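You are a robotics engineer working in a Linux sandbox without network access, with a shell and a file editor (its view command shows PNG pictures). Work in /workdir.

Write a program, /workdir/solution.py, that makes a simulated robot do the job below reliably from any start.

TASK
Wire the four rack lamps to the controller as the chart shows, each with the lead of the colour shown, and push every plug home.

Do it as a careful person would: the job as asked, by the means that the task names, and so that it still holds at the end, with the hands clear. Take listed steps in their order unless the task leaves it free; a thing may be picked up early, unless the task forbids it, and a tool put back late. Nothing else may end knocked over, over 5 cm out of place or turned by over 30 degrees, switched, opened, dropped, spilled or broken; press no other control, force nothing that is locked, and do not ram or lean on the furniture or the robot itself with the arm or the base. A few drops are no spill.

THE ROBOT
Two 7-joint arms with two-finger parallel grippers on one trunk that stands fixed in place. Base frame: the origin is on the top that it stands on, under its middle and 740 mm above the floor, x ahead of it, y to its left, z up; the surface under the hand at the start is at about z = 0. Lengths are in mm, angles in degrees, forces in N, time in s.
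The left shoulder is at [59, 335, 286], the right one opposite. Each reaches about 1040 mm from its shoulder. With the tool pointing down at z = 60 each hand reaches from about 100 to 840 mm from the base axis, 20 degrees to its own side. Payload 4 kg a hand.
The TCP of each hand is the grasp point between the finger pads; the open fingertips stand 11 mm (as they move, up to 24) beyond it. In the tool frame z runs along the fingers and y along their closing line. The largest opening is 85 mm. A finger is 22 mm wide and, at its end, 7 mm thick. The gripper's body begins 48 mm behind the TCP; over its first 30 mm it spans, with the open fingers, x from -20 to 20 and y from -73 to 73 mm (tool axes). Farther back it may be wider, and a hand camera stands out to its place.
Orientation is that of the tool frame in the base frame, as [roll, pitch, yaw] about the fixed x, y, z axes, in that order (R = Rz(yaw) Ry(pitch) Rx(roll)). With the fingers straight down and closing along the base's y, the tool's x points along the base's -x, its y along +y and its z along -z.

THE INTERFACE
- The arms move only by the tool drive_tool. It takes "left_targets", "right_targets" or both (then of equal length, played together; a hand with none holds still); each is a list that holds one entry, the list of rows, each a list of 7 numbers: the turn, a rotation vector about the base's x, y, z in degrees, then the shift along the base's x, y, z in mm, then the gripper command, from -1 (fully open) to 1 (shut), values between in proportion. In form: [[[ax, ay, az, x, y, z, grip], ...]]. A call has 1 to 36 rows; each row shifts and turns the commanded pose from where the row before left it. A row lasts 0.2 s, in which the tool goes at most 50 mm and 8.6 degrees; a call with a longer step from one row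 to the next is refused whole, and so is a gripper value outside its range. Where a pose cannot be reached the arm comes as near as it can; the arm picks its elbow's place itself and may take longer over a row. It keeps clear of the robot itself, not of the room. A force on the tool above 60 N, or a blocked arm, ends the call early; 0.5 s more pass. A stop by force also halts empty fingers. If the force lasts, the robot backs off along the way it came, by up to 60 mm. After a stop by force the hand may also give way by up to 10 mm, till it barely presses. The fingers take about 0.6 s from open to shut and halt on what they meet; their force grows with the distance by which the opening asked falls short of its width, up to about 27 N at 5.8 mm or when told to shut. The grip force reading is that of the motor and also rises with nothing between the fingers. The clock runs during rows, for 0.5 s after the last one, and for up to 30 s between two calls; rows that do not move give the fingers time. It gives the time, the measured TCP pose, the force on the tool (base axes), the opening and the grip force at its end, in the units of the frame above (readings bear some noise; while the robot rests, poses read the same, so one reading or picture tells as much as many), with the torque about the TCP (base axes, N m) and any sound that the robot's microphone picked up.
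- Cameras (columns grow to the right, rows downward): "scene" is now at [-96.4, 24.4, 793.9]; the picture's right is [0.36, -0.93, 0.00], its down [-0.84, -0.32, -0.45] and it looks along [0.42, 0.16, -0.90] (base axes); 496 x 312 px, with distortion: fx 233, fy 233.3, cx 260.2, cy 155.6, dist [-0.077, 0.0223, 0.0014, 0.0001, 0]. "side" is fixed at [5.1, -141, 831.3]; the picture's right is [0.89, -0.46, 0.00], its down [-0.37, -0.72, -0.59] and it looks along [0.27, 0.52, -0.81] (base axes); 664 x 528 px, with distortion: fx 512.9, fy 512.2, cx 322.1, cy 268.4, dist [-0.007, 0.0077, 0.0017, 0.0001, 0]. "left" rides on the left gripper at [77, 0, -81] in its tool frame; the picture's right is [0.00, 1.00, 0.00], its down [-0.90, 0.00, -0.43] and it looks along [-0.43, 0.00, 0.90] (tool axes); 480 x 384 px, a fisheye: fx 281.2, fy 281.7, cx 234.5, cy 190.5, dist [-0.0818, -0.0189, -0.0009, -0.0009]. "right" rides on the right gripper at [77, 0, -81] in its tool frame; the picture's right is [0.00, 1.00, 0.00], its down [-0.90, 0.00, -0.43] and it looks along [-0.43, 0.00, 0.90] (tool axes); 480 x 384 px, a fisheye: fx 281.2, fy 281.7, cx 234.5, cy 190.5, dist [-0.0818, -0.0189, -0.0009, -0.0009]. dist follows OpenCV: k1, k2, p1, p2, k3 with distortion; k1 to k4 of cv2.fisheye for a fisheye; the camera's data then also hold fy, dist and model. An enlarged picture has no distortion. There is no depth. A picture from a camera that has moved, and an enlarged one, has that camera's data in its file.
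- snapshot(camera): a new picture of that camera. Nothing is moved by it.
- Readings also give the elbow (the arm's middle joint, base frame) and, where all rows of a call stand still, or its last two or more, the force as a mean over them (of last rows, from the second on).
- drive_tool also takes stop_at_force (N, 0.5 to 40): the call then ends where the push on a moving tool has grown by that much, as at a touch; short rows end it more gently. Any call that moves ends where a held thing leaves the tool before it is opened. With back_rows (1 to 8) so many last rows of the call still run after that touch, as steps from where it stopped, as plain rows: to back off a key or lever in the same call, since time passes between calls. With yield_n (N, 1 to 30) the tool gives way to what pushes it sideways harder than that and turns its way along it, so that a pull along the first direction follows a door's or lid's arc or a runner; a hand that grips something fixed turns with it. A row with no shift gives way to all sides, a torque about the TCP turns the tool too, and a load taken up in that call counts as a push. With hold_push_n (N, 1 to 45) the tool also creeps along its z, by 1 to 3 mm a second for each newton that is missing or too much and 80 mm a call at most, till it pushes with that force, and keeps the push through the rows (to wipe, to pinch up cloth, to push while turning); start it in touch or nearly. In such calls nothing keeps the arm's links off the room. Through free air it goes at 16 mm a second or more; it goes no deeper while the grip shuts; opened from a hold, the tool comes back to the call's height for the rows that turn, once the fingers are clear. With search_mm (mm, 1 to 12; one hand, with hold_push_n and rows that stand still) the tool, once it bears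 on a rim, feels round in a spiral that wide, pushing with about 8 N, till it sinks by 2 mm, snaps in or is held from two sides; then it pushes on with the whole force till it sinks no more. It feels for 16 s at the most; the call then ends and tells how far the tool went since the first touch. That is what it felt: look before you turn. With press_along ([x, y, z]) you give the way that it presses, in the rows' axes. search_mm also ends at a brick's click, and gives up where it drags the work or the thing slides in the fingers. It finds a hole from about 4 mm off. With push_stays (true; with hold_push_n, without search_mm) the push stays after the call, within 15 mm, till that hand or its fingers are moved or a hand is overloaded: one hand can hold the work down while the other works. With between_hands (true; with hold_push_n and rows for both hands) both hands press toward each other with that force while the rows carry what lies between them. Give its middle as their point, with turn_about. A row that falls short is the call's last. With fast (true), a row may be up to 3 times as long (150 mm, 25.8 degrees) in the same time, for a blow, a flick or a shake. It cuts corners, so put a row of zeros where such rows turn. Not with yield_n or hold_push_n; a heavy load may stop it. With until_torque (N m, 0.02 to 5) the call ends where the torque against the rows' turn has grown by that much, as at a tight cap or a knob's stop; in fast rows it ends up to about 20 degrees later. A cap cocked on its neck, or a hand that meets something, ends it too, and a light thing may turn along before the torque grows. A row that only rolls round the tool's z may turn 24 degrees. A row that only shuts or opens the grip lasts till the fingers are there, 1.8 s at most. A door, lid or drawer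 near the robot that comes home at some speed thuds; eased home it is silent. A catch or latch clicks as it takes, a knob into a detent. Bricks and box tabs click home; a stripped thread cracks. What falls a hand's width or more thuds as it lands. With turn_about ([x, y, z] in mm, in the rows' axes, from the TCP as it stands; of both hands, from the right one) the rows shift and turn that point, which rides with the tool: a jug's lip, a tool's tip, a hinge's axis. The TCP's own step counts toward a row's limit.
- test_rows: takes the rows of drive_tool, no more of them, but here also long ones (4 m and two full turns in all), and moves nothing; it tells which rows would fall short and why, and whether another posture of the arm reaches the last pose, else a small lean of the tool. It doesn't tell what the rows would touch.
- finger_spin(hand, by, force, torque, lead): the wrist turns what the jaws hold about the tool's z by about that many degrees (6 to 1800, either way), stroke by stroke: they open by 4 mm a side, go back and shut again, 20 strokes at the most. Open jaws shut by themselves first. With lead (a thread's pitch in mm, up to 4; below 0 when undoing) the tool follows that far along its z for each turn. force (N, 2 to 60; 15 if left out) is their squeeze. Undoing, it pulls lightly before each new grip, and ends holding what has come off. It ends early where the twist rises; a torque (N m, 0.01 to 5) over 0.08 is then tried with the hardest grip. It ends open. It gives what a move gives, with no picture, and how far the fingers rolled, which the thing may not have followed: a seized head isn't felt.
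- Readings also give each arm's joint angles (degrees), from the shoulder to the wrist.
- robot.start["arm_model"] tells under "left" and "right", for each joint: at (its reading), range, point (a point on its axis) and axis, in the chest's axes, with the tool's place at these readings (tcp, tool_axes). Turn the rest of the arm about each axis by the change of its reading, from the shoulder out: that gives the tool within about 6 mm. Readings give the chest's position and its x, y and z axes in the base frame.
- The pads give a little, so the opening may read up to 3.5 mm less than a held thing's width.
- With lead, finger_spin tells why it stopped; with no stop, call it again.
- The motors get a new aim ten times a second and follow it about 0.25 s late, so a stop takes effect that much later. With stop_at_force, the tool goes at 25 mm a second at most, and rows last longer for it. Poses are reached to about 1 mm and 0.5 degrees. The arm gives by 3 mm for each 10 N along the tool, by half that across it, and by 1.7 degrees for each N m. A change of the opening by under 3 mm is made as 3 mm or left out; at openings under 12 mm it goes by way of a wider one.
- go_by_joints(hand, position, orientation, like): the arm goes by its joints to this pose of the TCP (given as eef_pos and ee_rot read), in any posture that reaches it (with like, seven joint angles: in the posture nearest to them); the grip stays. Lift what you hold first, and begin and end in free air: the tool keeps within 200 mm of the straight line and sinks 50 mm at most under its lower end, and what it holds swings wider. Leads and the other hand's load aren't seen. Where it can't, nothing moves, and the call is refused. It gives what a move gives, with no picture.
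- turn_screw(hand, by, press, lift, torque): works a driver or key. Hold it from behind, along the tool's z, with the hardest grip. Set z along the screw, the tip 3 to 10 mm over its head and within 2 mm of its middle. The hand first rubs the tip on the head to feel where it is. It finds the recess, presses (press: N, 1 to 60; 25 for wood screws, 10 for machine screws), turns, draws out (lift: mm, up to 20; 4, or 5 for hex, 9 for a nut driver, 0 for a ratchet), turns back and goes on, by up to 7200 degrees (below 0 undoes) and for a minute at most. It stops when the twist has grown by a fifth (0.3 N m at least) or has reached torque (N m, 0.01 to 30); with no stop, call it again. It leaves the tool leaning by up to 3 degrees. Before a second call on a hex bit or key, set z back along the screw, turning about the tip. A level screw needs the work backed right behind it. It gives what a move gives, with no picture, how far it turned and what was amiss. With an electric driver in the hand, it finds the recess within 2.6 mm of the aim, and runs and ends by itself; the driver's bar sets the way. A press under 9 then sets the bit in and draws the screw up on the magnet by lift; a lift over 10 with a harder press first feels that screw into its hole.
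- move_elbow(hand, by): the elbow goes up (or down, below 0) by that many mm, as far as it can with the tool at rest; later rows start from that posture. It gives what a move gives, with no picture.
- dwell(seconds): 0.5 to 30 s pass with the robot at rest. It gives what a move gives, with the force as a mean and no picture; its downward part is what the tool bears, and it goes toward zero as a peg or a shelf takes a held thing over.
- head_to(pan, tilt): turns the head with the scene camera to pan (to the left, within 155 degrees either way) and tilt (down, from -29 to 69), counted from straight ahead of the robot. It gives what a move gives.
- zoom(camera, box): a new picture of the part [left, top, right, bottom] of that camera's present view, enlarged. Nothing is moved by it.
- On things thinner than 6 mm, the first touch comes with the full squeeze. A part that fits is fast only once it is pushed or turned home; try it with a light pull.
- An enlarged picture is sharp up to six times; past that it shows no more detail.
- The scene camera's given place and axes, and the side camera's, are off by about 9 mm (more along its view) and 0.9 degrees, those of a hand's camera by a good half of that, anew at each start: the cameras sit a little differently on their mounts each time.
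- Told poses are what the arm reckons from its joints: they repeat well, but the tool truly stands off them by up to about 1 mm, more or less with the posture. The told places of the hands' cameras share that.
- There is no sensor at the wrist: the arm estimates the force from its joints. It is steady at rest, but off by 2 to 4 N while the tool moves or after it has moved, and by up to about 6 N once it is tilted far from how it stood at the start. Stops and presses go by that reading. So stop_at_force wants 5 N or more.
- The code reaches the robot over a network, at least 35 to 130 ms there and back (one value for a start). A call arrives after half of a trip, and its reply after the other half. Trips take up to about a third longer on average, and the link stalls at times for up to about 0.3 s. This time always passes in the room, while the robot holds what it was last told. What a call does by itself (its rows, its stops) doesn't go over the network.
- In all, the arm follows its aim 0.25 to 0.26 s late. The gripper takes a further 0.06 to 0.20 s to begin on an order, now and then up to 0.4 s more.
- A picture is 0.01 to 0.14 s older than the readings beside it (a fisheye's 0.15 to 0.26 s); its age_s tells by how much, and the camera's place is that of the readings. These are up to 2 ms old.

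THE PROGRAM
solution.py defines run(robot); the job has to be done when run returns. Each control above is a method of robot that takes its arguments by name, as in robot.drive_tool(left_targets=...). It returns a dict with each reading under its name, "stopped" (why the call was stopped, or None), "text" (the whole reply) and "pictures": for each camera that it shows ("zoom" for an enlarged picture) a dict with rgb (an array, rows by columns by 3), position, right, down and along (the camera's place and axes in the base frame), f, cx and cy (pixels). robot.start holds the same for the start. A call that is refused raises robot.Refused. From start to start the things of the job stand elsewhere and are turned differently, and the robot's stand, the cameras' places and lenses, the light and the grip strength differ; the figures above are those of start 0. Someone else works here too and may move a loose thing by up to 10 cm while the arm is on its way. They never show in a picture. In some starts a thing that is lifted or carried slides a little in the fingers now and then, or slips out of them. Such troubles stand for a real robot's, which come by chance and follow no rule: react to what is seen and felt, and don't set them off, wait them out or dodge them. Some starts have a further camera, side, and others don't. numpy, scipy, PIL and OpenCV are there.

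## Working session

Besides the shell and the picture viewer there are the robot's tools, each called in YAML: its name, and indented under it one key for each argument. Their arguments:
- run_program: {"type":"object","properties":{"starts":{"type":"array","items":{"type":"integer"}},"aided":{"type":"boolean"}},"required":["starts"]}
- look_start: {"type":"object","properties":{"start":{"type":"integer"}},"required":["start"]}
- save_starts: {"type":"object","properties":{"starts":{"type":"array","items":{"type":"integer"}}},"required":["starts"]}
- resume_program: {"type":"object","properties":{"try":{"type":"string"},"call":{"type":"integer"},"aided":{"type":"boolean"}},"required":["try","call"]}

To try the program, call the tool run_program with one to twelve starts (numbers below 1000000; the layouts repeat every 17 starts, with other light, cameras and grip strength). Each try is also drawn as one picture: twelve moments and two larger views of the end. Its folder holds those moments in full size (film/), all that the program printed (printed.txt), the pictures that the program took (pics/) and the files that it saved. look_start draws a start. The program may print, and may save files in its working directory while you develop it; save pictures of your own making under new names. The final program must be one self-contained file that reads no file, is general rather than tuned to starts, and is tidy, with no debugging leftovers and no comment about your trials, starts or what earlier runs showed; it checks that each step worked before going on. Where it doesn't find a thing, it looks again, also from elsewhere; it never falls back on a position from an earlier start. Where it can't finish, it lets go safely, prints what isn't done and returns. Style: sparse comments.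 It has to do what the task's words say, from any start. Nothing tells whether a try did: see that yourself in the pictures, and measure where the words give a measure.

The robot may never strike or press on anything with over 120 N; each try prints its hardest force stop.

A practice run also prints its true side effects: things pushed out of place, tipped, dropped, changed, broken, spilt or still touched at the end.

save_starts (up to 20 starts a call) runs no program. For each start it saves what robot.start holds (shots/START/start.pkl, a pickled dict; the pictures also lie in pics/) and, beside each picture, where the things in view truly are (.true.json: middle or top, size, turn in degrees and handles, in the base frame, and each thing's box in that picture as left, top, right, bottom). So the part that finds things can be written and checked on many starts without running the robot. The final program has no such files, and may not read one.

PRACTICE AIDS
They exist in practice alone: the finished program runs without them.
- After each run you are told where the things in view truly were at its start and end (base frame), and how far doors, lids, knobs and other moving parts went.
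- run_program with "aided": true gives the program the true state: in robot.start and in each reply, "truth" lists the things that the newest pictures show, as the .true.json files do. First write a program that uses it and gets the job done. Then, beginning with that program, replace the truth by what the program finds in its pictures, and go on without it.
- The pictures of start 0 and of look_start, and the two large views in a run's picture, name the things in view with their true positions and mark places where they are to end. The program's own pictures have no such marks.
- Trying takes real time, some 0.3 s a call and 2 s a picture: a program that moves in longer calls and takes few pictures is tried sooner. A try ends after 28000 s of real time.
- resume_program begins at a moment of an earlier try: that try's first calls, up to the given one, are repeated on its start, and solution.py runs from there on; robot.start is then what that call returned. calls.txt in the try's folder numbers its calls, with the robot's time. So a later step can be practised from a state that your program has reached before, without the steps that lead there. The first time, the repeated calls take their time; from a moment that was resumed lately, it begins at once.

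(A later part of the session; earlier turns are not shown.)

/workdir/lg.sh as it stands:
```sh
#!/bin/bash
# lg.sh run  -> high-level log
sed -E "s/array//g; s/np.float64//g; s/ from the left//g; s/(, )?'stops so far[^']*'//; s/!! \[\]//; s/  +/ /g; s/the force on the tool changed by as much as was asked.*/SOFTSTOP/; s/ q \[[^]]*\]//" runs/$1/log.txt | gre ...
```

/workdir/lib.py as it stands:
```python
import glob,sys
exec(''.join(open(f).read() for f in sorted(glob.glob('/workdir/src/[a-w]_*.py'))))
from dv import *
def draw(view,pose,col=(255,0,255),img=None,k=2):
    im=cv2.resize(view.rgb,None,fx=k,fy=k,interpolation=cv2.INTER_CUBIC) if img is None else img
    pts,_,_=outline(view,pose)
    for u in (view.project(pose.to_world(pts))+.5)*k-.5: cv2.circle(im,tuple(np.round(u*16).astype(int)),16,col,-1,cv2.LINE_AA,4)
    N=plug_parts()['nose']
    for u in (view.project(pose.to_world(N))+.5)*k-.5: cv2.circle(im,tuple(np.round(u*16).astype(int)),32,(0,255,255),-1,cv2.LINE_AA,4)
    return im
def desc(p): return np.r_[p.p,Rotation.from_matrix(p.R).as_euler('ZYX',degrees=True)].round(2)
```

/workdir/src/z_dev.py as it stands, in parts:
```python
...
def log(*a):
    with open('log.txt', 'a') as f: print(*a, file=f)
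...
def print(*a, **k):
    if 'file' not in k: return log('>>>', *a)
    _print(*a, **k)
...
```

```bash
cd /workdir; cat > sm.sh <<'E'
#!/bin/bash
# compact summary
for r in "$@"; do echo "=== $r"; python3 - $r <<'P'
import sys,re
out=[];last=None
for l in open(f'/workdir/runs/{sys.argv[1]}/log.txt'):
    l=l.strip()
    m=re.search(r't=(\d+)',l)
    if m: t=m[1]
    if l.startswith('LEAD'): out.append('\n%s %s:'%(t,l[5:])) if l.endswith(' 1') else out.append(' |'); last=None
    elif l.startswith('PLAN'): last=re.sub(r' from the left','',l).split(' cost')[0].split(' ',2)[2]
    elif l.startswith('grip gap'): out.append(' %s g%s'%(last or 'regrip',l.split()[2])); last=None
    elif l.startswith('>>>'): out.append(' [%s]'%l[4:].replace('Trying again: ','')[:48])
    elif 'heard: pop' in l: out.append(' POP')
    elif 'heard: thud' in l: out.append(' THUD')
    elif 'REFUSED' in l: out.append(' REFUSED')
    elif l.startswith('check'):
        v=l.split('[')[1].split(); out.append(' c%.1f'%float(v[0]))
s=''.join(out); s=re.sub(r'(( \|)?( \[[^]]*\]))\1{2,}',lambda m:m[1]+'*%d'%(len(m[0])//len(m[1])),s); print(s[:2500])
P
done
E
chmod +x sm.sh; ./sm.sh 015_start{1,2,3,5,6,7,9,10}
```

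```text
=== 015_start1

66 red 1: lamp 2 left g15.2 c-0.0
125 red 1: port 1 right g14.8 c1.4
176 blue 1: lamp 1 left g15.2 c0.8
242 blue 1: port 3 left g15.2 c1.4
284 yellow 1: hoist left g4.0 | port 2 right g14.8 c0.6
417 yellow 1: lamp 3 right g15.2 c0.6
466 green 1: hoist left g3.6 | move right g11.6 | lamp 4 right g15.2 c0.5
645 green 1: port 4 right g15.2 c1.2 c0.6 c0.5 c1.6 c1.0 c0.8 c1.3 c0.2 c0.1
=== 015_start2

77 red 1: lamp 2 left g15.2 c0.4
138 red 1: move left g15.2 | port 1 right g15.2 c1.3
216 blue 1: lamp 1 left g15.2 c-0.3
275 blue 1: port 3 left g15.6 c0.9
318 yellow 1: hoist left g2.9 | lamp 3 right g15.2 c-0.4
448 yellow 1: port 2 right g15.2 c0.7
497 green 1: lamp 4 right g15.2 c0.4
563 green 1: port 4 left g15.2 c0.7 c0.6 c-0.0 c1.6 c0.9 c0.5 c1.2 c1.2 c0.6
=== 015_start3

86 blue 1: lamp 1 left g15.2 c1.9
154 blue 1: port 3 right g15.2 c1.1
201 red 1: hoist right g4.0 | [no grasp of the red lead stands up to a close lo] | move left g3.2 | lamp 2 left g14.8 c1.3
406 red 1: port 1 right g14.8 c0.3
519 red 1: port 1 right g15.2 c1.4
570 yellow 1: hoist left g3.2 | lamp 3 right g14.8 c0.1
691 yellow 1: port 2 right g15.2 c1.3
748 green 1: hoist left g4.0 | lamp 4 left g15.2 c-0.1
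901 green 1: port 4 left g15.2 POP c1.5 c-0.3 c-1.0 c1.4 c-1.5 c0.8 c1.6 c0.8 c1.7
993 yellow 1: lamp 3 left g15.6 c-0.0 c0.2 c0.3 c1.4 c-1.6 c1.1 c1.6 c1.0 c2.1
=== 015_start5

78 red 1: lamp 2 left g15.2 c0.0
134 red 1: port 1 right g15.2 c1.3
180 blue 1: hoist right g4.0 | move left g11.6 | port 3 left g15.2 c1.4
344 blue 1: move right g15.2 | lamp 1 left g15.2 c1.4
442 yellow 1: hoist left g3.2 | move right g12.0 | lamp 3 right g15.2 c0.7
615 yellow 1: port 2 right g15.6 c1.5
694 green 1: hoist left g3.2 | lamp 4 right g15.6 [the lead slipped out of the fingers.] | lamp 4 left g15.2 [the green plug has slid in the fingers.] | lamp 4 left g14.4 [the green plug lies on its side.] | port 4 left g15.6 c1.3
950 green 1: lamp 4 left g14.8 c0.8 c1.0 c0.7 c1.7 c1.1 c1.0 c1.3 c0.6 c1.1
=== 015_start6

76 blue 1: lamp 1 left g15.2 c2.7
150 blue 1: port 3 right g14.8 c0.9
198 red 1: hoist left g3.6 | lamp 2 left g15.2 c0.5
335 red 1: move right g3.6 POP c1.8 [the right hand finds no way.]*55 [Not done: no red plug is home in port 1 from the] [Not done: no yellow plug is home in port 2 from ] [Not done: no blue plug is home in port 3 from th] [Not done: no green plug is home in port 4 from t] [Not done: no yellow plug is home in lamp 3 from ] [Not done: no green plug is home in lamp 4 from t]
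=== 015_start7

66 red 1: lamp 2 left g15.1 c0.5
130 red 1: port 1 right g14.8 c1.2
181 blue 1: lamp 1 left g15.1 c0.4
243 blue 1: port 3 right g15.7 c1.1
294 yellow 1: hoist left g3.2 | move left g3.2 | lamp 3 left g14.8 c0.1
473 yellow 1: port 2 left g14.8 c0.6
525 green 1: hoist right g3.2 | port 4 right g14.8 c1.8
688 green 1: lamp 4 right g16.4 POP c0.1 c0.4 c0.4 c-0.8 c0.6 c1.0 c1.3 c0.4 c0.6
794 green 1: port 4 left g14.0 [the green plug lies on its side.] | move right g14.4 | move left g8.5 [the fingers did not close on what they should.] | port 4 left g14.4 [the green plug lies on its side.] | [the green lead is not where it was.] | move right g14.0 | regrip g15.1 POP c-3.8 c0.2 c0.9 c0.9 c1.0 c0.6 c0.1
1071 green 1: lamp 4 right g0.0 [the fingers did not close on what they should.] | hoist right g2.3 | lamp 4 right g15.1 c0.2
1224 green 1: [the green lead is not where it was.] | [the green lead is not where it was.] | move right g3.2 | port 4 left g14.0 [the green plug lies on its side.] | move right g2.9 | port 4 left g15.1 c0.7 c0.3 c0.4 c2.0 c1.1 c0.7 c1.1 c1.2 c0.2
=== 015_start9

65 blue 1: lamp 1 left g15.1 c0.5
128 blue 1: move left g3.6 | port 3 right g15.1 c0.9
204 red 1: hoist right g3.9 | lamp 2 left g14.8 c0.1
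326 red 1: [no grasp of the red lead stands up to a close lo] | [the red lead cannot be taken anywhere.] | move right g3.1 [the lead caught on something.] | move left g3.6 POP c-0.5 c0.3 c0.2 | port 1 right g15.1 c0.6
539 blue 1: port 3 right g15.1 c0.8
585 yellow 1: hoist left g3.6 | lamp 3 right g14.8 c0.3
730 yellow 1: port 2 right g15.1 c0.7
788 green 1: hoist left g3.1 | lamp 4 right g15.1 c0.4
925 green 1: port 4 right g15.7 c0.6 c0.5 c0.4 c1.8 c0.4 c0.9 c0.7 c0.8 c0.2
=== 015_start10

62 red 1: lamp 2 left g14.8 c0.4
123 red 1: move left g14.8 | port 1 left g15.1 c0.4
209 blue 1: lamp 1 left g15.1 c0.5
271 blue 1: port 3 right g15.1 c1.4
314 yellow 1: [the fingers met something on their way down.] | hoist left g3.6 | move right g3.6 | move left g3.2 | lamp 3 right g15.1 c0.5
547 yellow 1: move left g3.6 | port 2 right g14.8 c0.6
638 green 1: hoist left g3.6 | lamp 4 left g15.1 c0.8
794 green 1: port 4 left g15.6 c-8.0
876 green 1: move left g3.2 | port 4 left g15.1 c0.5 c0.1 c0.1 c0.9 c0.6 c0.2 c0.8 c0.2 c0.4
```

```bash
cd /workdir && awk '/LEAD red 1/{c++} c>=2' runs/015_start6/log.txt | head -50 | cut -c1-230 | grep -v "zoom scene"; python3 t13.py 015_start6 'range(6)'
```

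```text
LEAD red 1
PLAN red port 1 from the left right cost 12.8 7.6 behind 0 held [-13.   0.  27.] open 31 [ 385.   81.   32.  165.    6. -173.] 
      #164 dr r t=343 [382.1, 87.0, 97.2] [-173, 6, 165] F [-0.9, -0.7, 0.5] g 30.8 q [38, 50, -35, 80, 36, 67, 83] 
      #165 zoom right (480, 480) 704
  locate red [394.2  75.8   7.6 -18.   -0.1  -0.8] 0.69 0.65
PLAN red port 1 from the left right cost 24.0 18.7 behind 0 held [-12.   0.  29.] open 31 [372.  80.  30. 159.  22. 172.] 
      #166 dr r t=345 [359.1, 81.8, 92.9] [172, 22, 159] F [2.2, 1.2, 0.4] g 30.8 q [52, 40, -22, 103, 55, 45, 50] 
      #167 zoom right (480, 480) 693
  locate red [394.6  75.5   6.9 -17.6  -0.8   0.6] 0.51 0.88
PLAN red move right cost 13.6 3.5 behind 110 held [ 0.  0. 22.] open 11 [292. 116.  24. -30.   0. 180.] [310.  63.   4.   8.   0.   0.]
      #168 dr r t=348 [352.3, 81.5, 190.7] [172, 22, 159] F [0.4, 2.1, -0.6] g 10.8 q [48, 31, -29, 98, 45, 57, 62] 
      #169 go r t=356 [292.2, 115.1, 190.5] [180, 0, -30] F [0.9, -0.6, 2.1] g 10.8 q [65, 32, 4, 85, -2, 63, -90] 
      #170 dr r t=358 [292.1, 115.5, 89.5] [180, 0, -30] F [-0.2, -0.2, 0.7] g 10.8 q [65, 40, 4, 92, -3, 48, -89] 
      #171 zoom right (480, 480) 674
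PLAN red move right cost 15.5 8.3 behind 86 held [ 0.  0. 22.] open 20 [314. 106.  24. -22.   0. 180.] [310.  63.   4.   8.   0.   0.]
      #172 dr r t=360 [313.9, 106.2, 88.9] [-180, 0, -22] F [-0.6, 1.0, 0.9] g 20.0 q [61, 40, 2, 92, -1, 48, -80] 
      #173 zoom right (480, 480) 672
PLAN red move right cost 14.0 9.2 behind 74 held [ 0.  0. 22.] open 20 [326. 102.  24. -22.   0. 180.] [310.  63.   4.   8.   0.   0.]
      #174 dr r t=363 [325.9, 101.9, 55.6] [-180, 0, -22] F [-2.1, 0.2, 1.9] g 20.0 q [59, 43, 1, 93, -1, 44, -79] 
      #175 dr r t=364 [325.7, 103.0, 56.8] [-180, 0, -22] F [-1.8, -0.6, 0.7] g 20.0 q [59, 43, 2, 93, -1, 44, -79] 
      #176 dr r t=366 [325.8, 102.8, 24.7] [-180, 0, -22] F [-0.6, -0.2, 3.6] g 20.0 q [59, 46, 2, 94, -2, 40, -79] 
      #177 dr r t=368 [325.6, 102.8, 24.7] [-180, 0, -22] F [-1.1, -0.1, 2.6] g 3.6 q [59, 46, 2, 94, -2, 40, -79] 
  grip gap 3.6 25.8 [0.3 0.3 0.5]
      #178 dr r t=369 [325.0, 103.5, 42.6] [-180, 0, -22] F [0.6, 1.0, -1.5] g 3.6 q [59, 45, 2, 93, -2, 42, -79] 
      #179 dr r t=372 [283.2, 78.0, 51.0] [180, 0, -6] F [2.3, 0.1, 1.2] g 3.6 q [60, 40, -2, 102, 3, 38, -69] !! ["stopped in row 9 (right hand): the force on the tool changed by as much as was asked; the commanded pose now lies 
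      #180 dr r t=374 [280.1, 77.3, 50.1] [-180, 0, -5] F [0.8, -1.0, 0.6] g 3.6 q [60, 40, -3, 103, 3, 37, -69] !! ["stopped in row 3 (right hand): the force on the tool changed by as much as was asked; the commanded pose now lie
      #181 dr r t=375 [278.0, 75.4, 50.9] [180, 0, -4] F [2.2, -0.9, 0.4] g 3.6 q [59, 40, -3, 102, 3, 38, -68] !! ["stopped in row 3 (right hand): the force on the tool changed by as much as was asked; the commanded pose now lies
      #182 dr r t=376 [276.3, 74.1, 49.9] [-180, 0, -3] F [3.9, -0.8, 0.3] g 3.6 q [60, 40, -3, 103, 3, 37, -68] !! ["stopped in row 3 (right hand): the force on the tool changed by as much as was asked; the commanded pose now lie
      #183 dr r t=378 [273.2, 73.7, 50.0] [180, 0, -3] F [0.8, -0.4, 1.1] g 3.6 q [60, 40, -3, 103, 3, 37, -68] !! ['heard: pop', "stopped in row 3 (right hand): the force on the tool changed by as much as was asked; the commanded
      #184 dr r t=380 [236.1, 52.8, 51.0] [180, 0, 9] F [1.5, 0.9, 0.4] g 3.6 q [61, 37, -6, 110, 6, 33, -62] 
      #185 dr r t=382 [235.7, 52.4, 26.5] [180, 0, 9] F [0.9, 0.8, 2.2] g 3.6 q [62, 40, -5, 111, 6, 30, -62] 
      #186 dr r t=383 [235.8, 52.4, 26.6] [180, 0, 9] F [0.9, 0.6, 2.3] g 20.0 q [62, 40, -5, 111, 6, 30, -63] 
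      #187 dr r t=385 [236.1, 53.0, 190.1] [180, 0, 9] F [-0.4, -0.8, 0.4] g 19.6 q [60, 23, -8, 101, 3, 56, -60] 
      #188 dr r t=392 [391.2, 82.5, 104.2] [180, 8, -180] F [-0.7, 0.1, 2.0] g 30.8 q [32, 45, -39, 91, 43, 55, 93] 
      #189 zoom right (480, 480) 975
  check port 3 from the left [ 1.8 -0.   0.   0.   0.   0. ] 0.0 0.0
      #190 dr r t=394 [390.3, 82.6, 190.5] [180, 8, -180] F [-0.3, 0.7, -0.4] g 30.8 q [30, 39, -44, 85, 37, 66, 99] 
      #191 dr r t=396 [390.3, 82.8, 400.1] [180, 8, -180] F [0.1, -0.1, -0.2] g 30.8 q [34, 33, -46, 54, 31, 98, 111] 
      #192 dr r t=398 [329.3, -98.3, 399.9] [180, 8, -180] F [-0.3, 0.4, -0.8] g 30.8 q [-4, 3, -53, 88, 9, 84, 132] 
      #193 dr r t=405 [329.0, -98.0, 229.8] [180, 8, -180] F [0.6, 0.1, 1.7] g 30.8 q [3, 13, -50, 113, 20, 55, 117] 
>>> Trying again: the right hand finds no way.
      #194 dr r t=407 [328.9, -97.9, 400.0] [180, 8, -180] F [0.9, 0.0, -0.3] g 30.8 q [-3, 3, -52, 88, 9, 84, 132] 
      #195 dr r t=415 [328.9, -98.3, 229.8] [180, 8, -180] F [-0.2, -0.1, 1.8] g 30.8 q [2, 13, -52, 113, 21, 55, 117] 
>>> Trying again: the right hand finds no way.
      #196 dr r t=416 [328.8, -97.8, 400.0] [180, 8, -180] F [1.4, -0.8, -1.4] g 30.8 q [-5, 4, -53, 88, 9, 84, 132] 
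      #197 dr r t=424 [329.2, -98.2, 229.5] [180, 8, -180] F [-0.2, 0.3, 1.8] g 30.8 q [2, 13, -51, 113, 20, 55, 117] 
>>> Trying again: the right hand finds no way.
      #198 dr r t=426 [328.9, -98.1, 400.4] [180, 8, -180] F [-0.1, -0.6, -0.6] g 30.8 q [-4, 3, -52, 88, 9, 84, 132] 
      #199 dr r t=433 [328.9, -98.3, 230.1] [180, 8, -180] F [-0.7, -0.4, 1.5] g 30.8 q [1, 13, -52, 113, 21, 55, 116] 
>>> Trying again: the right hand finds no way.
5
```

View /workdir/v/m.png

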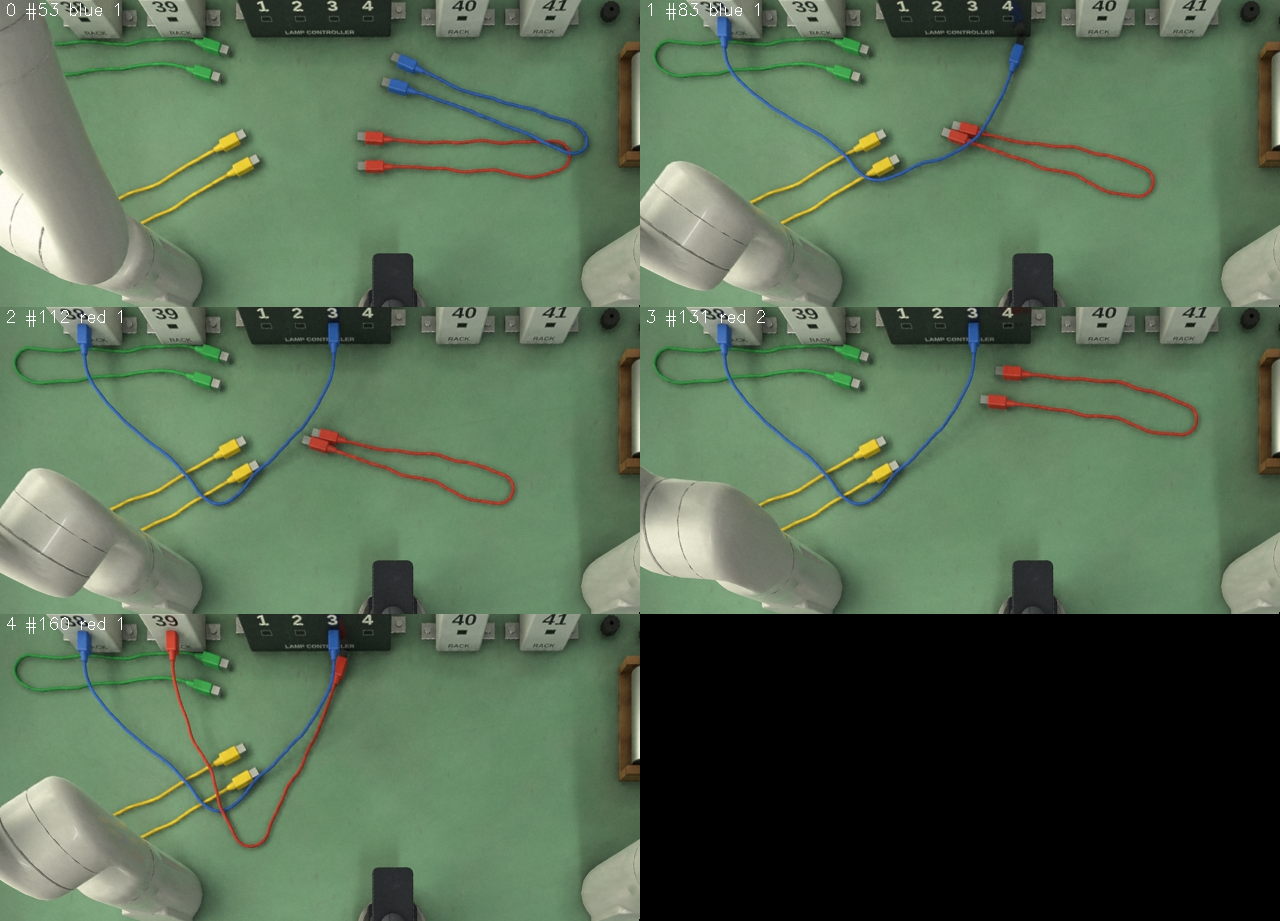

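```bash
cd /workdir && ./lg.sh 015_start3 200 | grep -v PLUGS | sed -n 14,120p | cut -c1-200; python3 t13.py 015_start3 'range(2,14)'
```

```text
 #102 dr r t=188 [397.3, 30.9, 66.3] [-180, 11, -180] F [-8.9, -0.8, 1.9] g 15.2 !! ['heard: snap']
 check port 3 [ 1.1 0.4 0.1 -0.1 0.2 0. ] 0.89 1.0
LEAD red 1
PLAN red hoist right cost 21.5 2.0 behind 260 held [ 0. 0. 22.] open 20 [ 314. -252. 24. 82. 0. 180.] [277. 1. 380. 82. 0. 0.]
PLAN red hoist right cost 17.2 2.0 behind 260 held [ 0. 0. 22.] open 20 [ 309. -251. 24. 82. 0. 180.] [278. 1. 380. 82. 0. 0.]
 grip gap 4.0 32.1 [ 0.3 -0.9 -0.1]
LEAD red 2
PLAN red port 1 left cost 18.8 7.0 behind 0 held [-13. 0. 26.] open 20 [ 298. -53. 32. -91. 6. -173.] 
PLAN red move left cost 10.0 3.0 behind 0 held [26. 0. 15.] open 31 [ 322. -0. 28. -96. 12. -180.] [198. 45. 9. 84. 0. 0.]
PLAN red lamp 2 left cost 17.4 10.6 behind 0 held [-13. 0. 28.] open 20 [ 291. -54. 33. -88. 6. -166.] 
PLAN red move left cost 10.0 3.0 behind 0 held [26. 0. 15.] open 31 [ 322. -1. 28. -96. 12. -180.] [198. 45. 9. 84. 0. 0.]
PLAN red lamp 2 left cost 17.6 10.6 behind 0 held [-13. 0. 28.] open 20 [ 291. -54. 33. -88. 6. -166.] 
PLAN red move left cost 10.0 3.0 behind 0 held [26. 0. 15.] open 31 [ 322. -1. 28. -96. 12. -180.] [198. 45. 9. 84. 0. 0.]
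>>> Trying again: no grasp of the red lead stands up to a close look.
LEAD red 3
PLAN red lamp 2 left cost 14.0 7.0 behind 0 held [-13. 0. 26.] open 20 [ 298. -53. 32. -91. 6. -173.] 
PLAN red move left cost 10.9 3.5 behind 38 held [ 0. 0. 18.] open 11 [ 297. -76. 24. -91. 0. -180.] [198. -83. 8. 89. 0. 0.]
PLAN red lamp 2 left cost 14.9 9.4 behind 0 held [-13. 0. 26.] open 20 [ 288. -54. 30. -88. 6. -159.] 
PLAN red move left cost 11.0 3.5 behind 38 held [ 0. 0. 18.] open 11 [ 297. -77. 24. -91. 0. -180.] [198. -83. 8. 89. 0. 0.]
PLAN red move left cost 8.9 3.5 behind 38 held [ 0. 0. 18.] open 11 [ 297. -76. 24. -90. 0. -180.] [198. -83. 8. 90. 0. 0.]
 grip gap 3.2 31.4 [-0.2 0. 0.5]
LEAD red 4
PLAN red lamp 2 left cost 7.1 0.8 behind 0 held [-5. 0. 20.] open 31 [191. -83. 27. -68. 6. 180.] 
PLAN red lamp 2 left cost 5.0 0.8 behind 0 held [-5. 0. 20.] open 31 [187. -84. 27. -66. 6. 180.] 
 grip gap 14.8 31.2 [-0.2 0. -0.5]
 held [ 2.3 0.7 0.1 0.2 -0.1 -0. ] 0.94 gap 15.2
 #189 dr l t=393 [399.7, 258.6, 64.2] [180, 6, 179] F [-10.7, -3.9, 3.5] g 14.8 !! ['heard: snap']
 check lamp 2 [ 1.3 -0.2 -0. 0. -0.2 0. ] 1.0 1.0
LEAD red 1
PLAN red port 1 right cost 11.3 6.1 behind 0 held [-5. 0. 26.] open 31 [ 359. 26. 32. -179. 6. -173.] 
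PLAN red port 1 right cost 7.4 6.1 behind 0 held [-5. 0. 26.] open 31 [ 354. 26. 32. -180. 6. -173.] 
 grip gap 14.8 31.9 [-0.3 -0.1 -0.1]
 #210 dr r t=424 [352.2, 27.9, 67.3] [-176, 3, -180] F [-0.6, -1.9, -1.8] g 14.0 !! ["stopped in row 4 (right hand): SOFTSTOP
 #211 dr r t=425 [352.7, 27.2, 68.1] [-176, 3, -180] F [-0.5, -1.8, -2.6] g 14.0 !! ["stopped in row 3 (right hand): SOFTSTOP
 #212 dr r t=427 [352.9, 27.4, 69.7] [-176, 3, 180] F [-1.6, -3.7, -0.6] g 14.0 !! ["stopped in row 3 (right hand): SOFTSTOP
 held [ 0.5 0.5 -1.1 0.1 0.4 -0. ] 0.68 gap 14.0
 held [ 0.4 0.4 -1.2 0.2 1. -0. ] 0.69 gap 14.0
 check port 1 [ 0.3 -0. -0. 0. 0. 0. ] 0.02 0.0
LEAD red 1
PLAN red move right cost 11.0 4.0 behind 0 held [-5. 0. 25.] open 24 [384. 92. 30. 145. 12. 166.] [326. 77. 9. -32. 0. 0.]
PLAN red port 1 right cost 4.5 3.5 behind 0 held [-13. 0. 21.] open 20 [376. 97. 29. 147. 3. 173.] 
 #260 dr r t=534 [374.7, 97.2, 36.0] [173, 3, 147] F [0.2, -2.7, 4.0] g 21.2 !! ["stopped in row 8 (right hand): SOFTSTOP
 grip gap 15.2 32.4 [0.3 0.8 8. ]
 held [ 2.2 0. 0.8 -0.4 -3.8 0. ] 0.83 gap 15.2
 #274 dr r t=556 [390.4, 126.4, 72.5] [180, 7, -180] F [-9.6, 0.5, 1.2] g 14.8 !! ['heard: snap']
 check port 1 [1.4 0.1 0.1 0.1 0.2 0.1] 0.95 1.0
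LEAD yellow 1
PLAN yellow hoist left cost 19.6 5.2 behind 279 held [-0. 0. 25.] open 20 [282. 368. 26. -49. 15. 180.] [277. -55. 361. 131. 15. 0.]
PLAN yellow hoist left cost 14.2 5.2 behind 279 held [-0. 0. 27.] open 20 [280. 360. 27. -61. 25. 180.] [277. -55. 361. 119. 25. 0.]
 grip gap 3.2 31.8 [ 0.3 0.8 -0.3]
LEAD yellow 2
PLAN yellow lamp 3 right cost 6.4 0.8 behind 0 held [-5. 0. 20.] open 31 [282. -41. 27. 92. 6. 180.] 
PLAN yellow lamp 3 right cost 2.5 0.8 behind 0 held [-5. 0. 19.] open 31 [278. -39. 28. 93. 4. 180.] 
 grip gap 14.8 32.0 [-0.7 -0.5 -0.2]
 held [-0.2 0. -0.8 0. -0.3 -0. ] 0.78 gap 15.2
 #320 dr r t=680 [398.2, -150.0, 64.2] [-180, 5, -180] F [-9.9, -0.7, 0.5] g 14.8 !! ['heard: snap']
 check lamp 3 [ 0.1 -0. -0. -0.2 -0.4 -0.2] 1.0 1.0
LEAD yellow 1
PLAN yellow port 2 right cost 5.4 0.0 behind 0 held [-5. 0. 22.] open 31 [364. -58. 28. 172. 12. 180.] 
PLAN yellow port 2 right cost 2.0 0.5 behind 0 held [-5. 0. 22.] open 31 [ 360. -55. 29. 171. 10. -173.] 
 grip gap 15.2 31.4 [ 0.1 -0.4 0.9]
 held [ 0.5 0.4 -0.6 0.1 -0.9 -0. ] 0.83 gap 15.2
 #351 dr r t=734 [397.5, 79.2, 68.4] [-180, 10, 180] F [-7.0, -1.0, 1.5] g 14.8 !! ['heard: snap']
 check port 2 [ 1.3 0.7 0.2 -0.1 0.1 0.1] 0.92 1.0
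LEAD green 1
PLAN green hoist left cost 20.9 3.6 behind 276 held [ 0. 0. 22.] open 20 [314. 441. 24. -4. 0. 180.] [ 288. -197. 364. 16. 0. 0.]
PLAN green hoist left cost 15.4 2.9 behind 276 held [ 0. 0. 22.] open 20 [314. 438. 24. -16. 0. 180.] [ 288. -197. 364. 4. 0. 0.]
 grip gap 4.0 31.5 [-0.1 -0.6 0.1]
LEAD green 2
PLAN green lamp 4 left cost 7.1 0.0 behind 0 held [-5. 0. 22.] open 31 [ 229. -124. 28. 132. 12. 180.] 
PLAN green lamp 4 left cost 2.4 0.0 behind 0 held [-5. 0. 22.] open 31 [ 226. -121. 28. 134. 12. -180.] 
 grip gap 15.2 31.9 [ 0.6 -0.3 -0.9]
 held [ 1.5 0.7 -0.4 0.1 0.3 0. ] 0.98 gap 15.2
 #403 dr l t=887 [397.8, -275.2, 64.8] [-180, 11, 180] F [-11.8, 0.8, 0.1] g 14.8 !! ['heard: snap']
 check lamp 4 [-0.1 0.5 -0.1 0.2 -0.6 0.3] 1.0 1.0
LEAD green 1
PLAN green port 4 left cost 8.9 3.6 behind 0 held [-5. 0. 24.] open 31 [ 335. -155. 30. 164. 6. 180.] 
PLAN green port 4 left cost 4.1 3.6 behind 0 held [-5. 0. 24.] open 31 [ 332. -151. 30. 169. 6. 180.] 
 grip gap 15.2 32.4 [ 0.4 0.2 -0. ]
 #422 dr l t=929 [354.4, -25.6, 99.3] [-180, 0, 179] F [0.0, -4.2, -1.9] g 14.8 !! ["stopped in row 25 (left hand): SOFTSTOP
 held [ 0.5 0.7 -0.4 0.1 -0.1 -0. ] 0.64 gap 14.8
 #432 dr l t=944 [400.1, -17.8, 68.9] [180, 5, 180] F [-8.4, -5.0, 1.1] g 14.8 !! ['heard: snap']
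 #437 dr l t=950 [397.3, -16.3, 109.5] [180, 6, 180] F [0.5, -1.5, -1.9] g 30.8 !! ['heard: pop']
 check port 4 [ 1.5 0.5 0.1 0.3 -0.1 -0.5] 0.89 1.0
 check lamp 4 [-0.3 0.2 -0.1 0.1 -0.5 0.3] 1.0 1.0
 check lamp 3 [-1. -0. -0. -0. 0. 0.] 0.0 0.0
 check port 4 [ 1.4 0.7 0.1 0.3 -0.4 -0.3] 0.96 1.0
 check port 3 [-1.5 2. 0. -3.8 0.3 -0. ] 1.0 0.86
 check port 2 [ 0.8 0.6 0.2 0.2 -0. -0. ] 0.91 1.0
 check port 1 [ 1.6 0.5 0.1 -0.4 0.1 0.1] 0.91 1.0
 check lamp 2 [ 0.8 -0. -0. 0. -0.6 0. ] 1.0 1.0
 check lamp 1 [ 1.7 0.2 -0. 0.4 -0.8 -0.1] 1.0 1.0
LEAD yellow 1
PLAN yellow lamp 3 left cost 7.8 2.6 behind 0 held [-13. 0. 26.] open 31 [ 401. -108. 29. 170. 12. 173.] 
PLAN yellow lamp 3 left cost 2.1 0.8 behind 0 held [-9. 0. 21.] open 31 [ 400. -107. 29. 170. 10. 173.] 
 grip gap 15.6 31.7 [ 0.6 -1. 0.5]
 held [ 0.2 1.2 -1.3 0. -1.4 -0. ] 0.75 gap 15.6
 #489 dr l t=1034 [394.3, -151.5, 67.4] [179, 9, 180] F [-9.8, 1.6, -0.6] g 15.2 !! ['heard: snap']
 check lamp 3 [-0. -0.1 0. 0.1 -1.1 -0.2] 1.0 1.0
 check lamp 4 [ 0.2 -0.2 -0. 0. -0.7 0.2] 1.0 1.0
 check lamp 3 [ 0.3 0.1 0. 0. -1. -0.1] 1.0 1.0
 check port 4 [ 1.4 0.4 0.1 0.3 -0.4 -0.2] 0.97 1.0
 check port 3 [-1.6 1.5 0. -3.8 0.2 -0. ] 1.0 0.91
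 check port 2 [ 1.1 0.3 0.2 0.5 0.1 -0. ] 0.88 1.0
 check port 1 [ 1.6 0.3 0.1 -0.4 0.1 0.1] 0.92 1.0
 check lamp 2 [ 1. 0.3 -0. 0. -0.5 0. ] 1.0 1.0
 check lamp 1 [ 2.1 0.1 0. 0.4 -0.9 -0.1] 1.0 1.0
15
```

View /workdir/v/m.png

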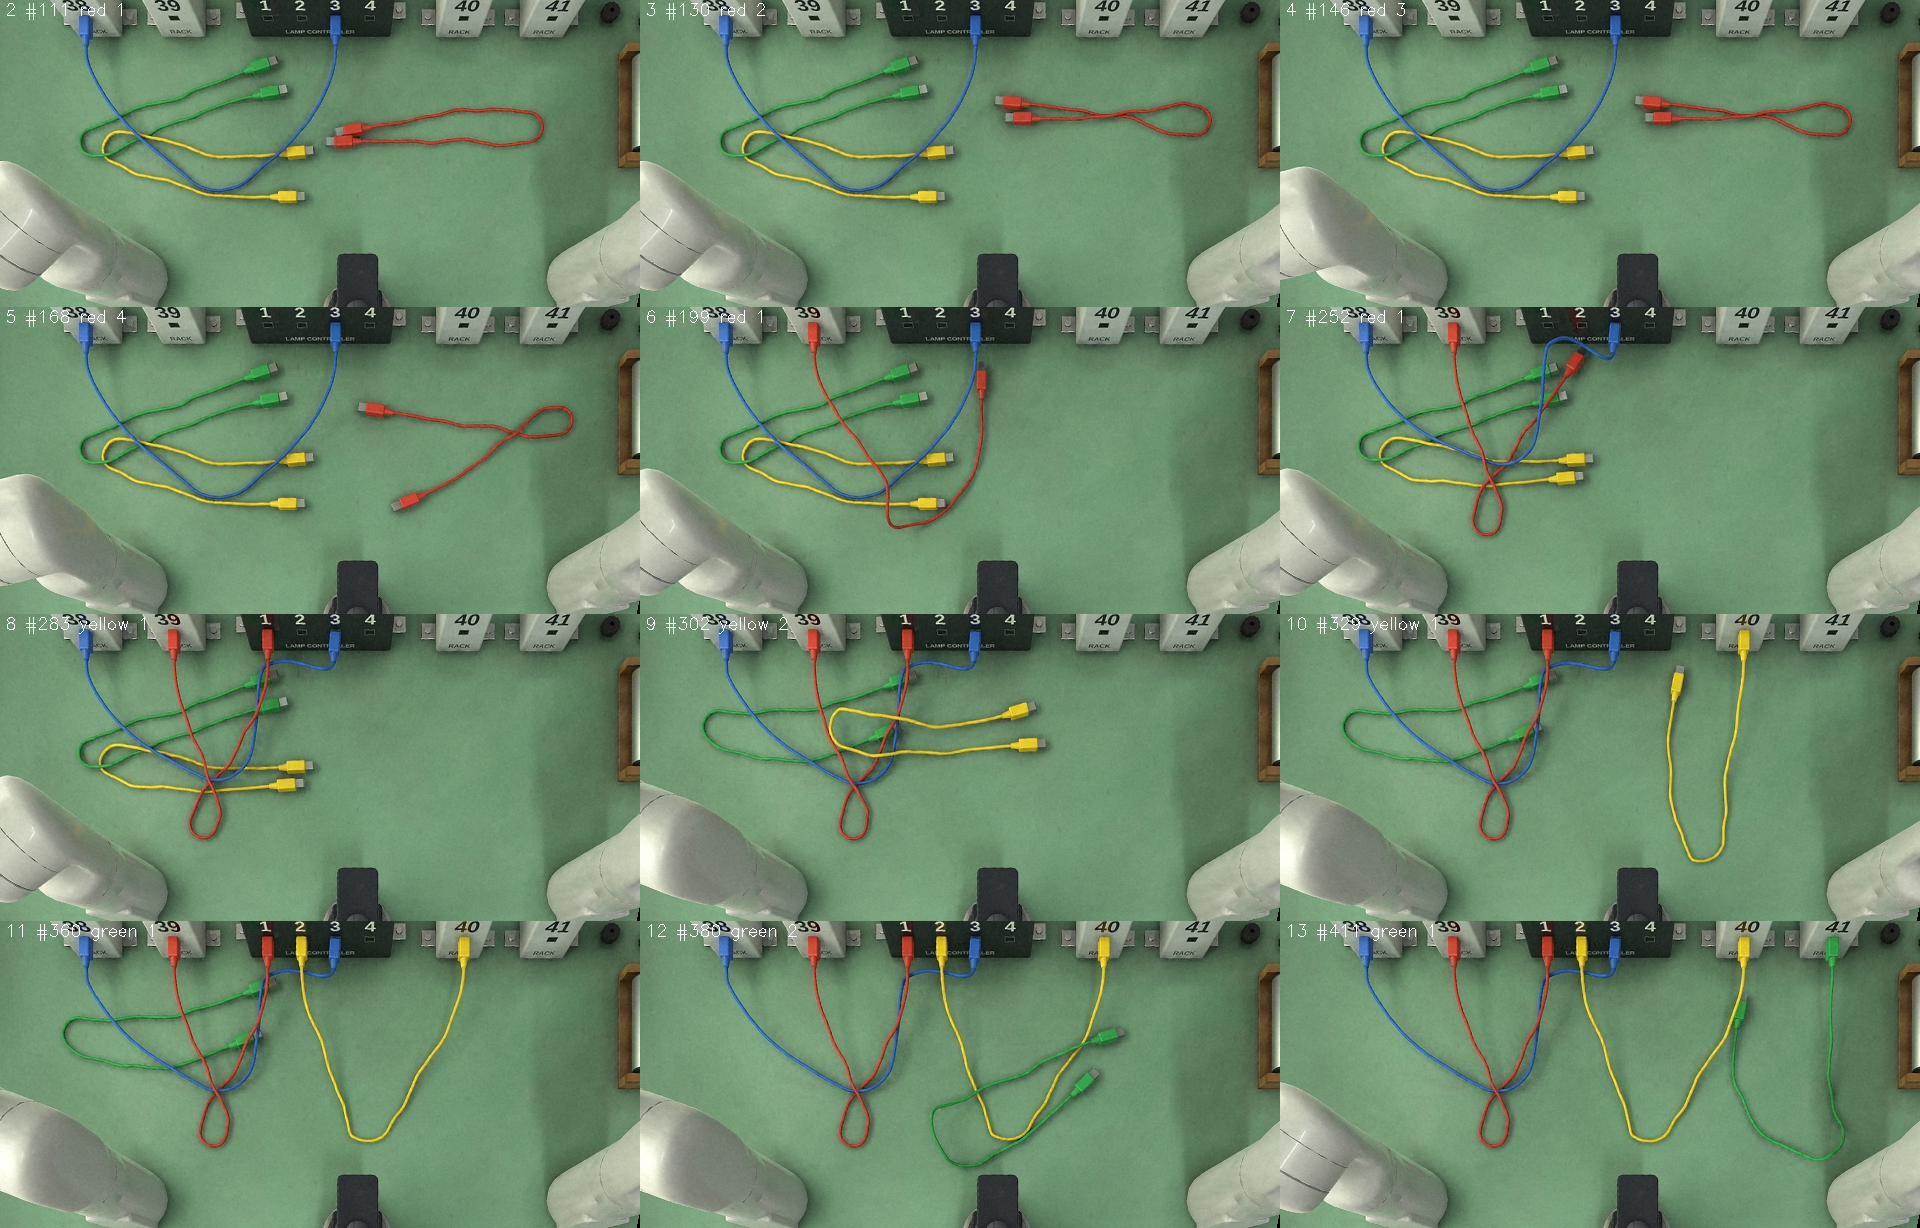

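```bash
cd /workdir && ./lg.sh 015_start7 200 | grep -v PLUGS | awk '/LEAD green 1/{c++} c>=1' | head -90 | cut -c1-180; python3 t13.py 015_start7 'range(8,23)'
```

```text
LEAD green 1
PLAN green hoist right cost 21.2 5.6 behind 271 held [ 0. 0. 27.] open 20 [312. 322. 27. -74. 25. 180.] [ 315. -104. 369. 106. 25. -0.]
PLAN green hoist right cost 20.8 5.2 behind 275 held [ 0. 0. 27.] open 20 [265. 314. 27. -94. 25. 180.] [ 324. -100. 365. 106. 25. 0.]
PLAN green hoist right cost 16.7 5.2 behind 275 held [ 0. 0. 27.] open 20 [ 260. 314. 27. -98. 25. -180.] [ 325. -100. 365. 102. 25. 0.]
 grip gap 3.2 26.9 [ 0.1 -0.5 -0.2]
LEAD green 2
PLAN green lamp 4 right cost 9.4 3.6 behind 0 held [-5. 0. 24.] open 31 [ 249. -3. 30. -164. 6. -180.] 
PLAN green port 4 right cost 11.2 0.8 behind 0 held [-5. 0. 20.] open 31 [255. -79. 27. 132. 6. 180.] 
PLAN green port 4 right cost 7.8 0.8 behind 0 held [-5. 0. 20.] open 31 [ 252. -79. 27. 130. 6. -180.] 
 grip gap 14.8 26.2 [ 0.7 -0.9 -0.2]
 held [ 0.6 0.9 -0. 0. -0.1 -0. ] 1.0 gap 14.8
 #315 dr r t=676 [399.9, -67.0, 64.8] [-180, 5, -180] F [-8.7, -1.0, 0.5] g 14.8 !! ['heard: snap']
 check port 4 [ 1.8 -0. 0.1 0.3 -0.3 -0.3] 0.95 1.0
LEAD green 1
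PLAN green lamp 4 right cost 22.7 7.2 behind 0 held [-9. 0. 29.] open 31 [ 353. -61. 33. -166. 12. 173.] 
PLAN green lamp 4 right cost 22.1 8.4 behind 0 held [-13. 0. 30.] open 31 [ 345. -62. 33. -163. 12. 173.] 
PLAN green lamp 4 right cost 21.7 18.2 behind 0 held [-9. 0. 25.] open 31 [ 353. -62. 30. -163. 6. 166.] 
 grip gap 16.4 27.0 [-0.2 0.4 -0.3]
 #339 dr r t=712 [349.7, -62.6, 86.0] [177, 1, -162] F [-1.4, 1.1, -5.1] g 16.0 !! ["stopped in row 7 (right hand): SOFTSTOP
 held [ 0.5 0.5 -0.6 0.1 1. -0. ] 0.6 gap 15.7
 #344 dr r t=728 [376.5, -325.2, 69.8] [-179, 7, 180] F [-0.2, 0.6, -1.3] g 15.7 !! ['heard: pop']
 #352 dr r t=744 [395.7, -324.9, 68.9] [-180, 6, 180] F [-11.2, -1.4, -1.0] g 14.8 !! ['heard: snap']
 check lamp 4 [ 0.1 0.2 -0.1 -0.2 -0.2 0.1] 0.84 1.0
 check lamp 4 [ 0.4 -0.1 -0. -0.2 -0.6 0.1] 0.85 1.0
 check lamp 3 [ 0.4 0.1 0. -0.1 -0.7 0.1] 1.0 1.0
 check port 4 [-0.8 -0. -0. 0.1 0. -0. ] 0.01 0.0
 check port 3 [ 0.6 0.5 0.1 -0.8 0. 0.2] 0.89 1.0
 check port 2 [ 1. -0.1 0.1 0.5 0.1 -0. ] 0.89 1.0
 check port 1 [ 1.3 0.2 0.1 -0.9 0.1 0. ] 0.91 1.0
 check lamp 2 [ 0.4 0.2 -0.1 0.1 0.2 0. ] 1.0 1.0
 check lamp 1 [ 0.6 -0.1 -0. 0.8 -0.2 -0.2] 1.0 1.0
LEAD green 1
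PLAN green port 4 left cost 10.6 3.6 behind 0 held [-5. 0. 24.] open 31 [ 264. -210. 30. -36. 6. 180.] 
PLAN green port 4 left cost 6.0 3.6 behind 0 held [-5. 0. 24.] open 31 [ 260. -207. 30. -37. 6. 180.] 
 grip gap 14.0 26.9 [-0. 0.5 0.2]
>>> Trying again: the green plug lies on its side.
LEAD green 2
PLAN green move right cost 17.3 2.9 behind 0 held [ 8. 0. 21.] open 24 [ 257. -201. 29. -38. 12. 173.] [ 294. -148. 9. 144. 0. 0.]
PLAN green move right cost 14.0 2.7 behind 0 held [ 8. 0. 20.] open 24 [ 254. -200. 29. -40. 9. 173.] [ 294. -148. 9. 142. 0. 0.]
 grip gap 14.4 27.6 [-0.1 -0.1 0.7]
LEAD green 3
PLAN green port 4 left cost 9.6 3.6 behind 0 held [-5. 0. 24.] open 31 [ 290. -168. 30. -52. 6. 180.] 
PLAN green move left cost 29.8 21.9 behind 50 held [ 0. 0. 20.] open 20 [ 322. -192. 24. -16. 0. 180.] [ 278. -100. 7. 164. 0. 0.]
PLAN green move left cost 21.8 7.1 behind 74 held [ 0. 0. 27.] open 11 [ 331. -201. 27. 136. 25. 180.] [ 198. -148. 4. -9. 0. 0.]
PLAN green move left cost 30.6 21.0 behind 50 held [ 0. 0. 20.] open 20 [ 320. -195. 24. -12. 0. 180.] [ 278. -100. 7. 168. 0. 0.]
PLAN green move left cost 22.9 16.9 behind 38 held [ 0. 0. 18.] open 20 [ 312. -186. 24. -24. 0. 180.] [ 278. -100. 8. 156. 0. 0.]
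 grip gap 8.5 13.8 [-1.2 -1.2 4. ]
>>> Trying again: the fingers did not close on what they should.
LEAD green 4
PLAN green port 4 left cost 9.6 3.6 behind 0 held [-5. 0. 24.] open 31 [ 291. -165. 30. -60. 6. 180.] 
PLAN green port 4 left cost 4.5 3.6 behind 0 held [-5. 0. 24.] open 31 [ 286. -162. 30. -64. 6. 180.] 
 grip gap 14.4 26.9 [-0.7 0.1 -0.5]
>>> Trying again: the green plug lies on its side.
LEAD green 5
PLAN green move right cost 16.8 2.1 behind 0 held [ 8. 0. 19.] open 24 [ 285. -156. 28. -60. 12. 180.] [294. -84. 9. 120. 0. 0.]
>>> Trying again: the green lead is not where it was.
LEAD green 6
PLAN green move right cost 16.8 2.1 behind 0 held [ 8. 0. 19.] open 24 [ 285. -156. 28. -60. 12. 180.] [294. -84. 9. 120. 0. 0.]
PLAN green move right cost 28.1 19.6 behind 50 held [ 0. 0. 20.] open 20 [ 320. -193. 24. 164. 0. 180.] [ 278. -4. 34. -176. 0. -62.]
PLAN green move right cost 15.9 2.1 behind 0 held [ 8. 0. 19.] open 24 [ 283. -154. 28. -62. 12. 180.] [294. -84. 9. 118. 0. 0.]
PLAN green move right cost 13.5 1.5 behind 0 held [ 8. 0. 19.] open 31 [ 282. -155. 28. -63. 12. 180.] [278. -84. 9. 117. 0. 0.]
 grip gap 14.0 27.0 [-0.6 -0.6 0.4]
LEAD green 7
 grip gap 15.1 26.6 [ 0.1 0.5 -0.6]
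 #491 dr r t=1008 [361.7, -324.7, 64.5] [-180, 8, 180] F [-1.0, 1.0, -1.6] g 15.1 !! ['heard: pop']
 check lamp 4 [-3.8 -0. -0. -0.1 0. 0. ] 0.01 0.0
 check lamp 3 [ 0.2 -0.1 0. -0.5 -0.8 0.2] 1.0 1.0
 check port 3 [ 0.9 0.1 0.1 -0.8 -0. 0.3] 0.9 1.0
 check port 2 [ 0.9 -0.4 0.1 0.6 0.1 0. ] 0.88 1.0
 check port 1 [ 1. 0.5 0.1 -0.8 0.2 0.1] 0.91 1.0
 check lamp 2 [ 0.6 0.5 -0.1 0. -0.1 -0. ] 1.0 1.0
 check lamp 1 [ 0.1 -0.1 -0. 0.8 -0.1 -0.3] 1.0 1.0
LEAD green 1
PLAN green lamp 4 right cost 9.5 3.6 behind 0 held [-5. 0. 24.] open 31 [ 297. -63. 30. -140. 6. -180.] 
PLAN green lamp 4 right cost 4.4 3.1 behind 0 held [-5. 0. 23.] open 31 [ 294. -61. 30. -142. 4. -180.] 
 grip gap 0.0 21.6 [-0.2 -0.2 0.1]
>>> Trying again: the fingers did not close on what they should.
LEAD green 2
PLAN green hoist right cost 34.3 2.0 behind 132 held [ 0. 0. 22.] open 20 [214. -25. 24. 24. 0. 180.] [ 302. -135. 410. 24. 0. 0.]
PLAN green hoist right cost 35.7 6.1 behind 132 held [ 0. 0. 22.] open 20 [217. -32. 24. -0. 0. 180.] [ 302. -135. 410. 0. 0. 0.]
PLAN green hoist right cost 36.9 9.2 behind 132 held [ 0. 0. 22.] open 20 [215. -28. 24. -0. 0. 180.] [ 302. -135. 410. 0. 0. 0.]
 grip gap 2.3 26.9 [-0.3 -0.1 -0.1]
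LEAD green 3
PLAN green lamp 4 right cost 7.1 1.2 behind 0 held [-0. 0. 20.] open 31 [251. -65. 27. 132. 6. 180.] 
PLAN green lamp 4 right cost 4.2 3.2 behind 0 held [ 0. 0. 20.] open 31 [ 252. -62. 30. 134. 4. -166.] 
 grip gap 15.1 27.0 [-0. -0.3 -0.7]
 held [-1.1 0.7 -1.8 -0.2 0.3 0. ] 0.96 gap 15.1
 #575 dr r t=1211 [405.7, -324.7, 65.9] [-180, 5, 180] F [-8.8, -0.6, 1.3] g 14.8 !! ['heard: snap']
 check lamp 4 [ 0.2 0.1 -0.1 -0.1 -0.3 0.5] 1.0 1.0
LEAD green 1
27
```

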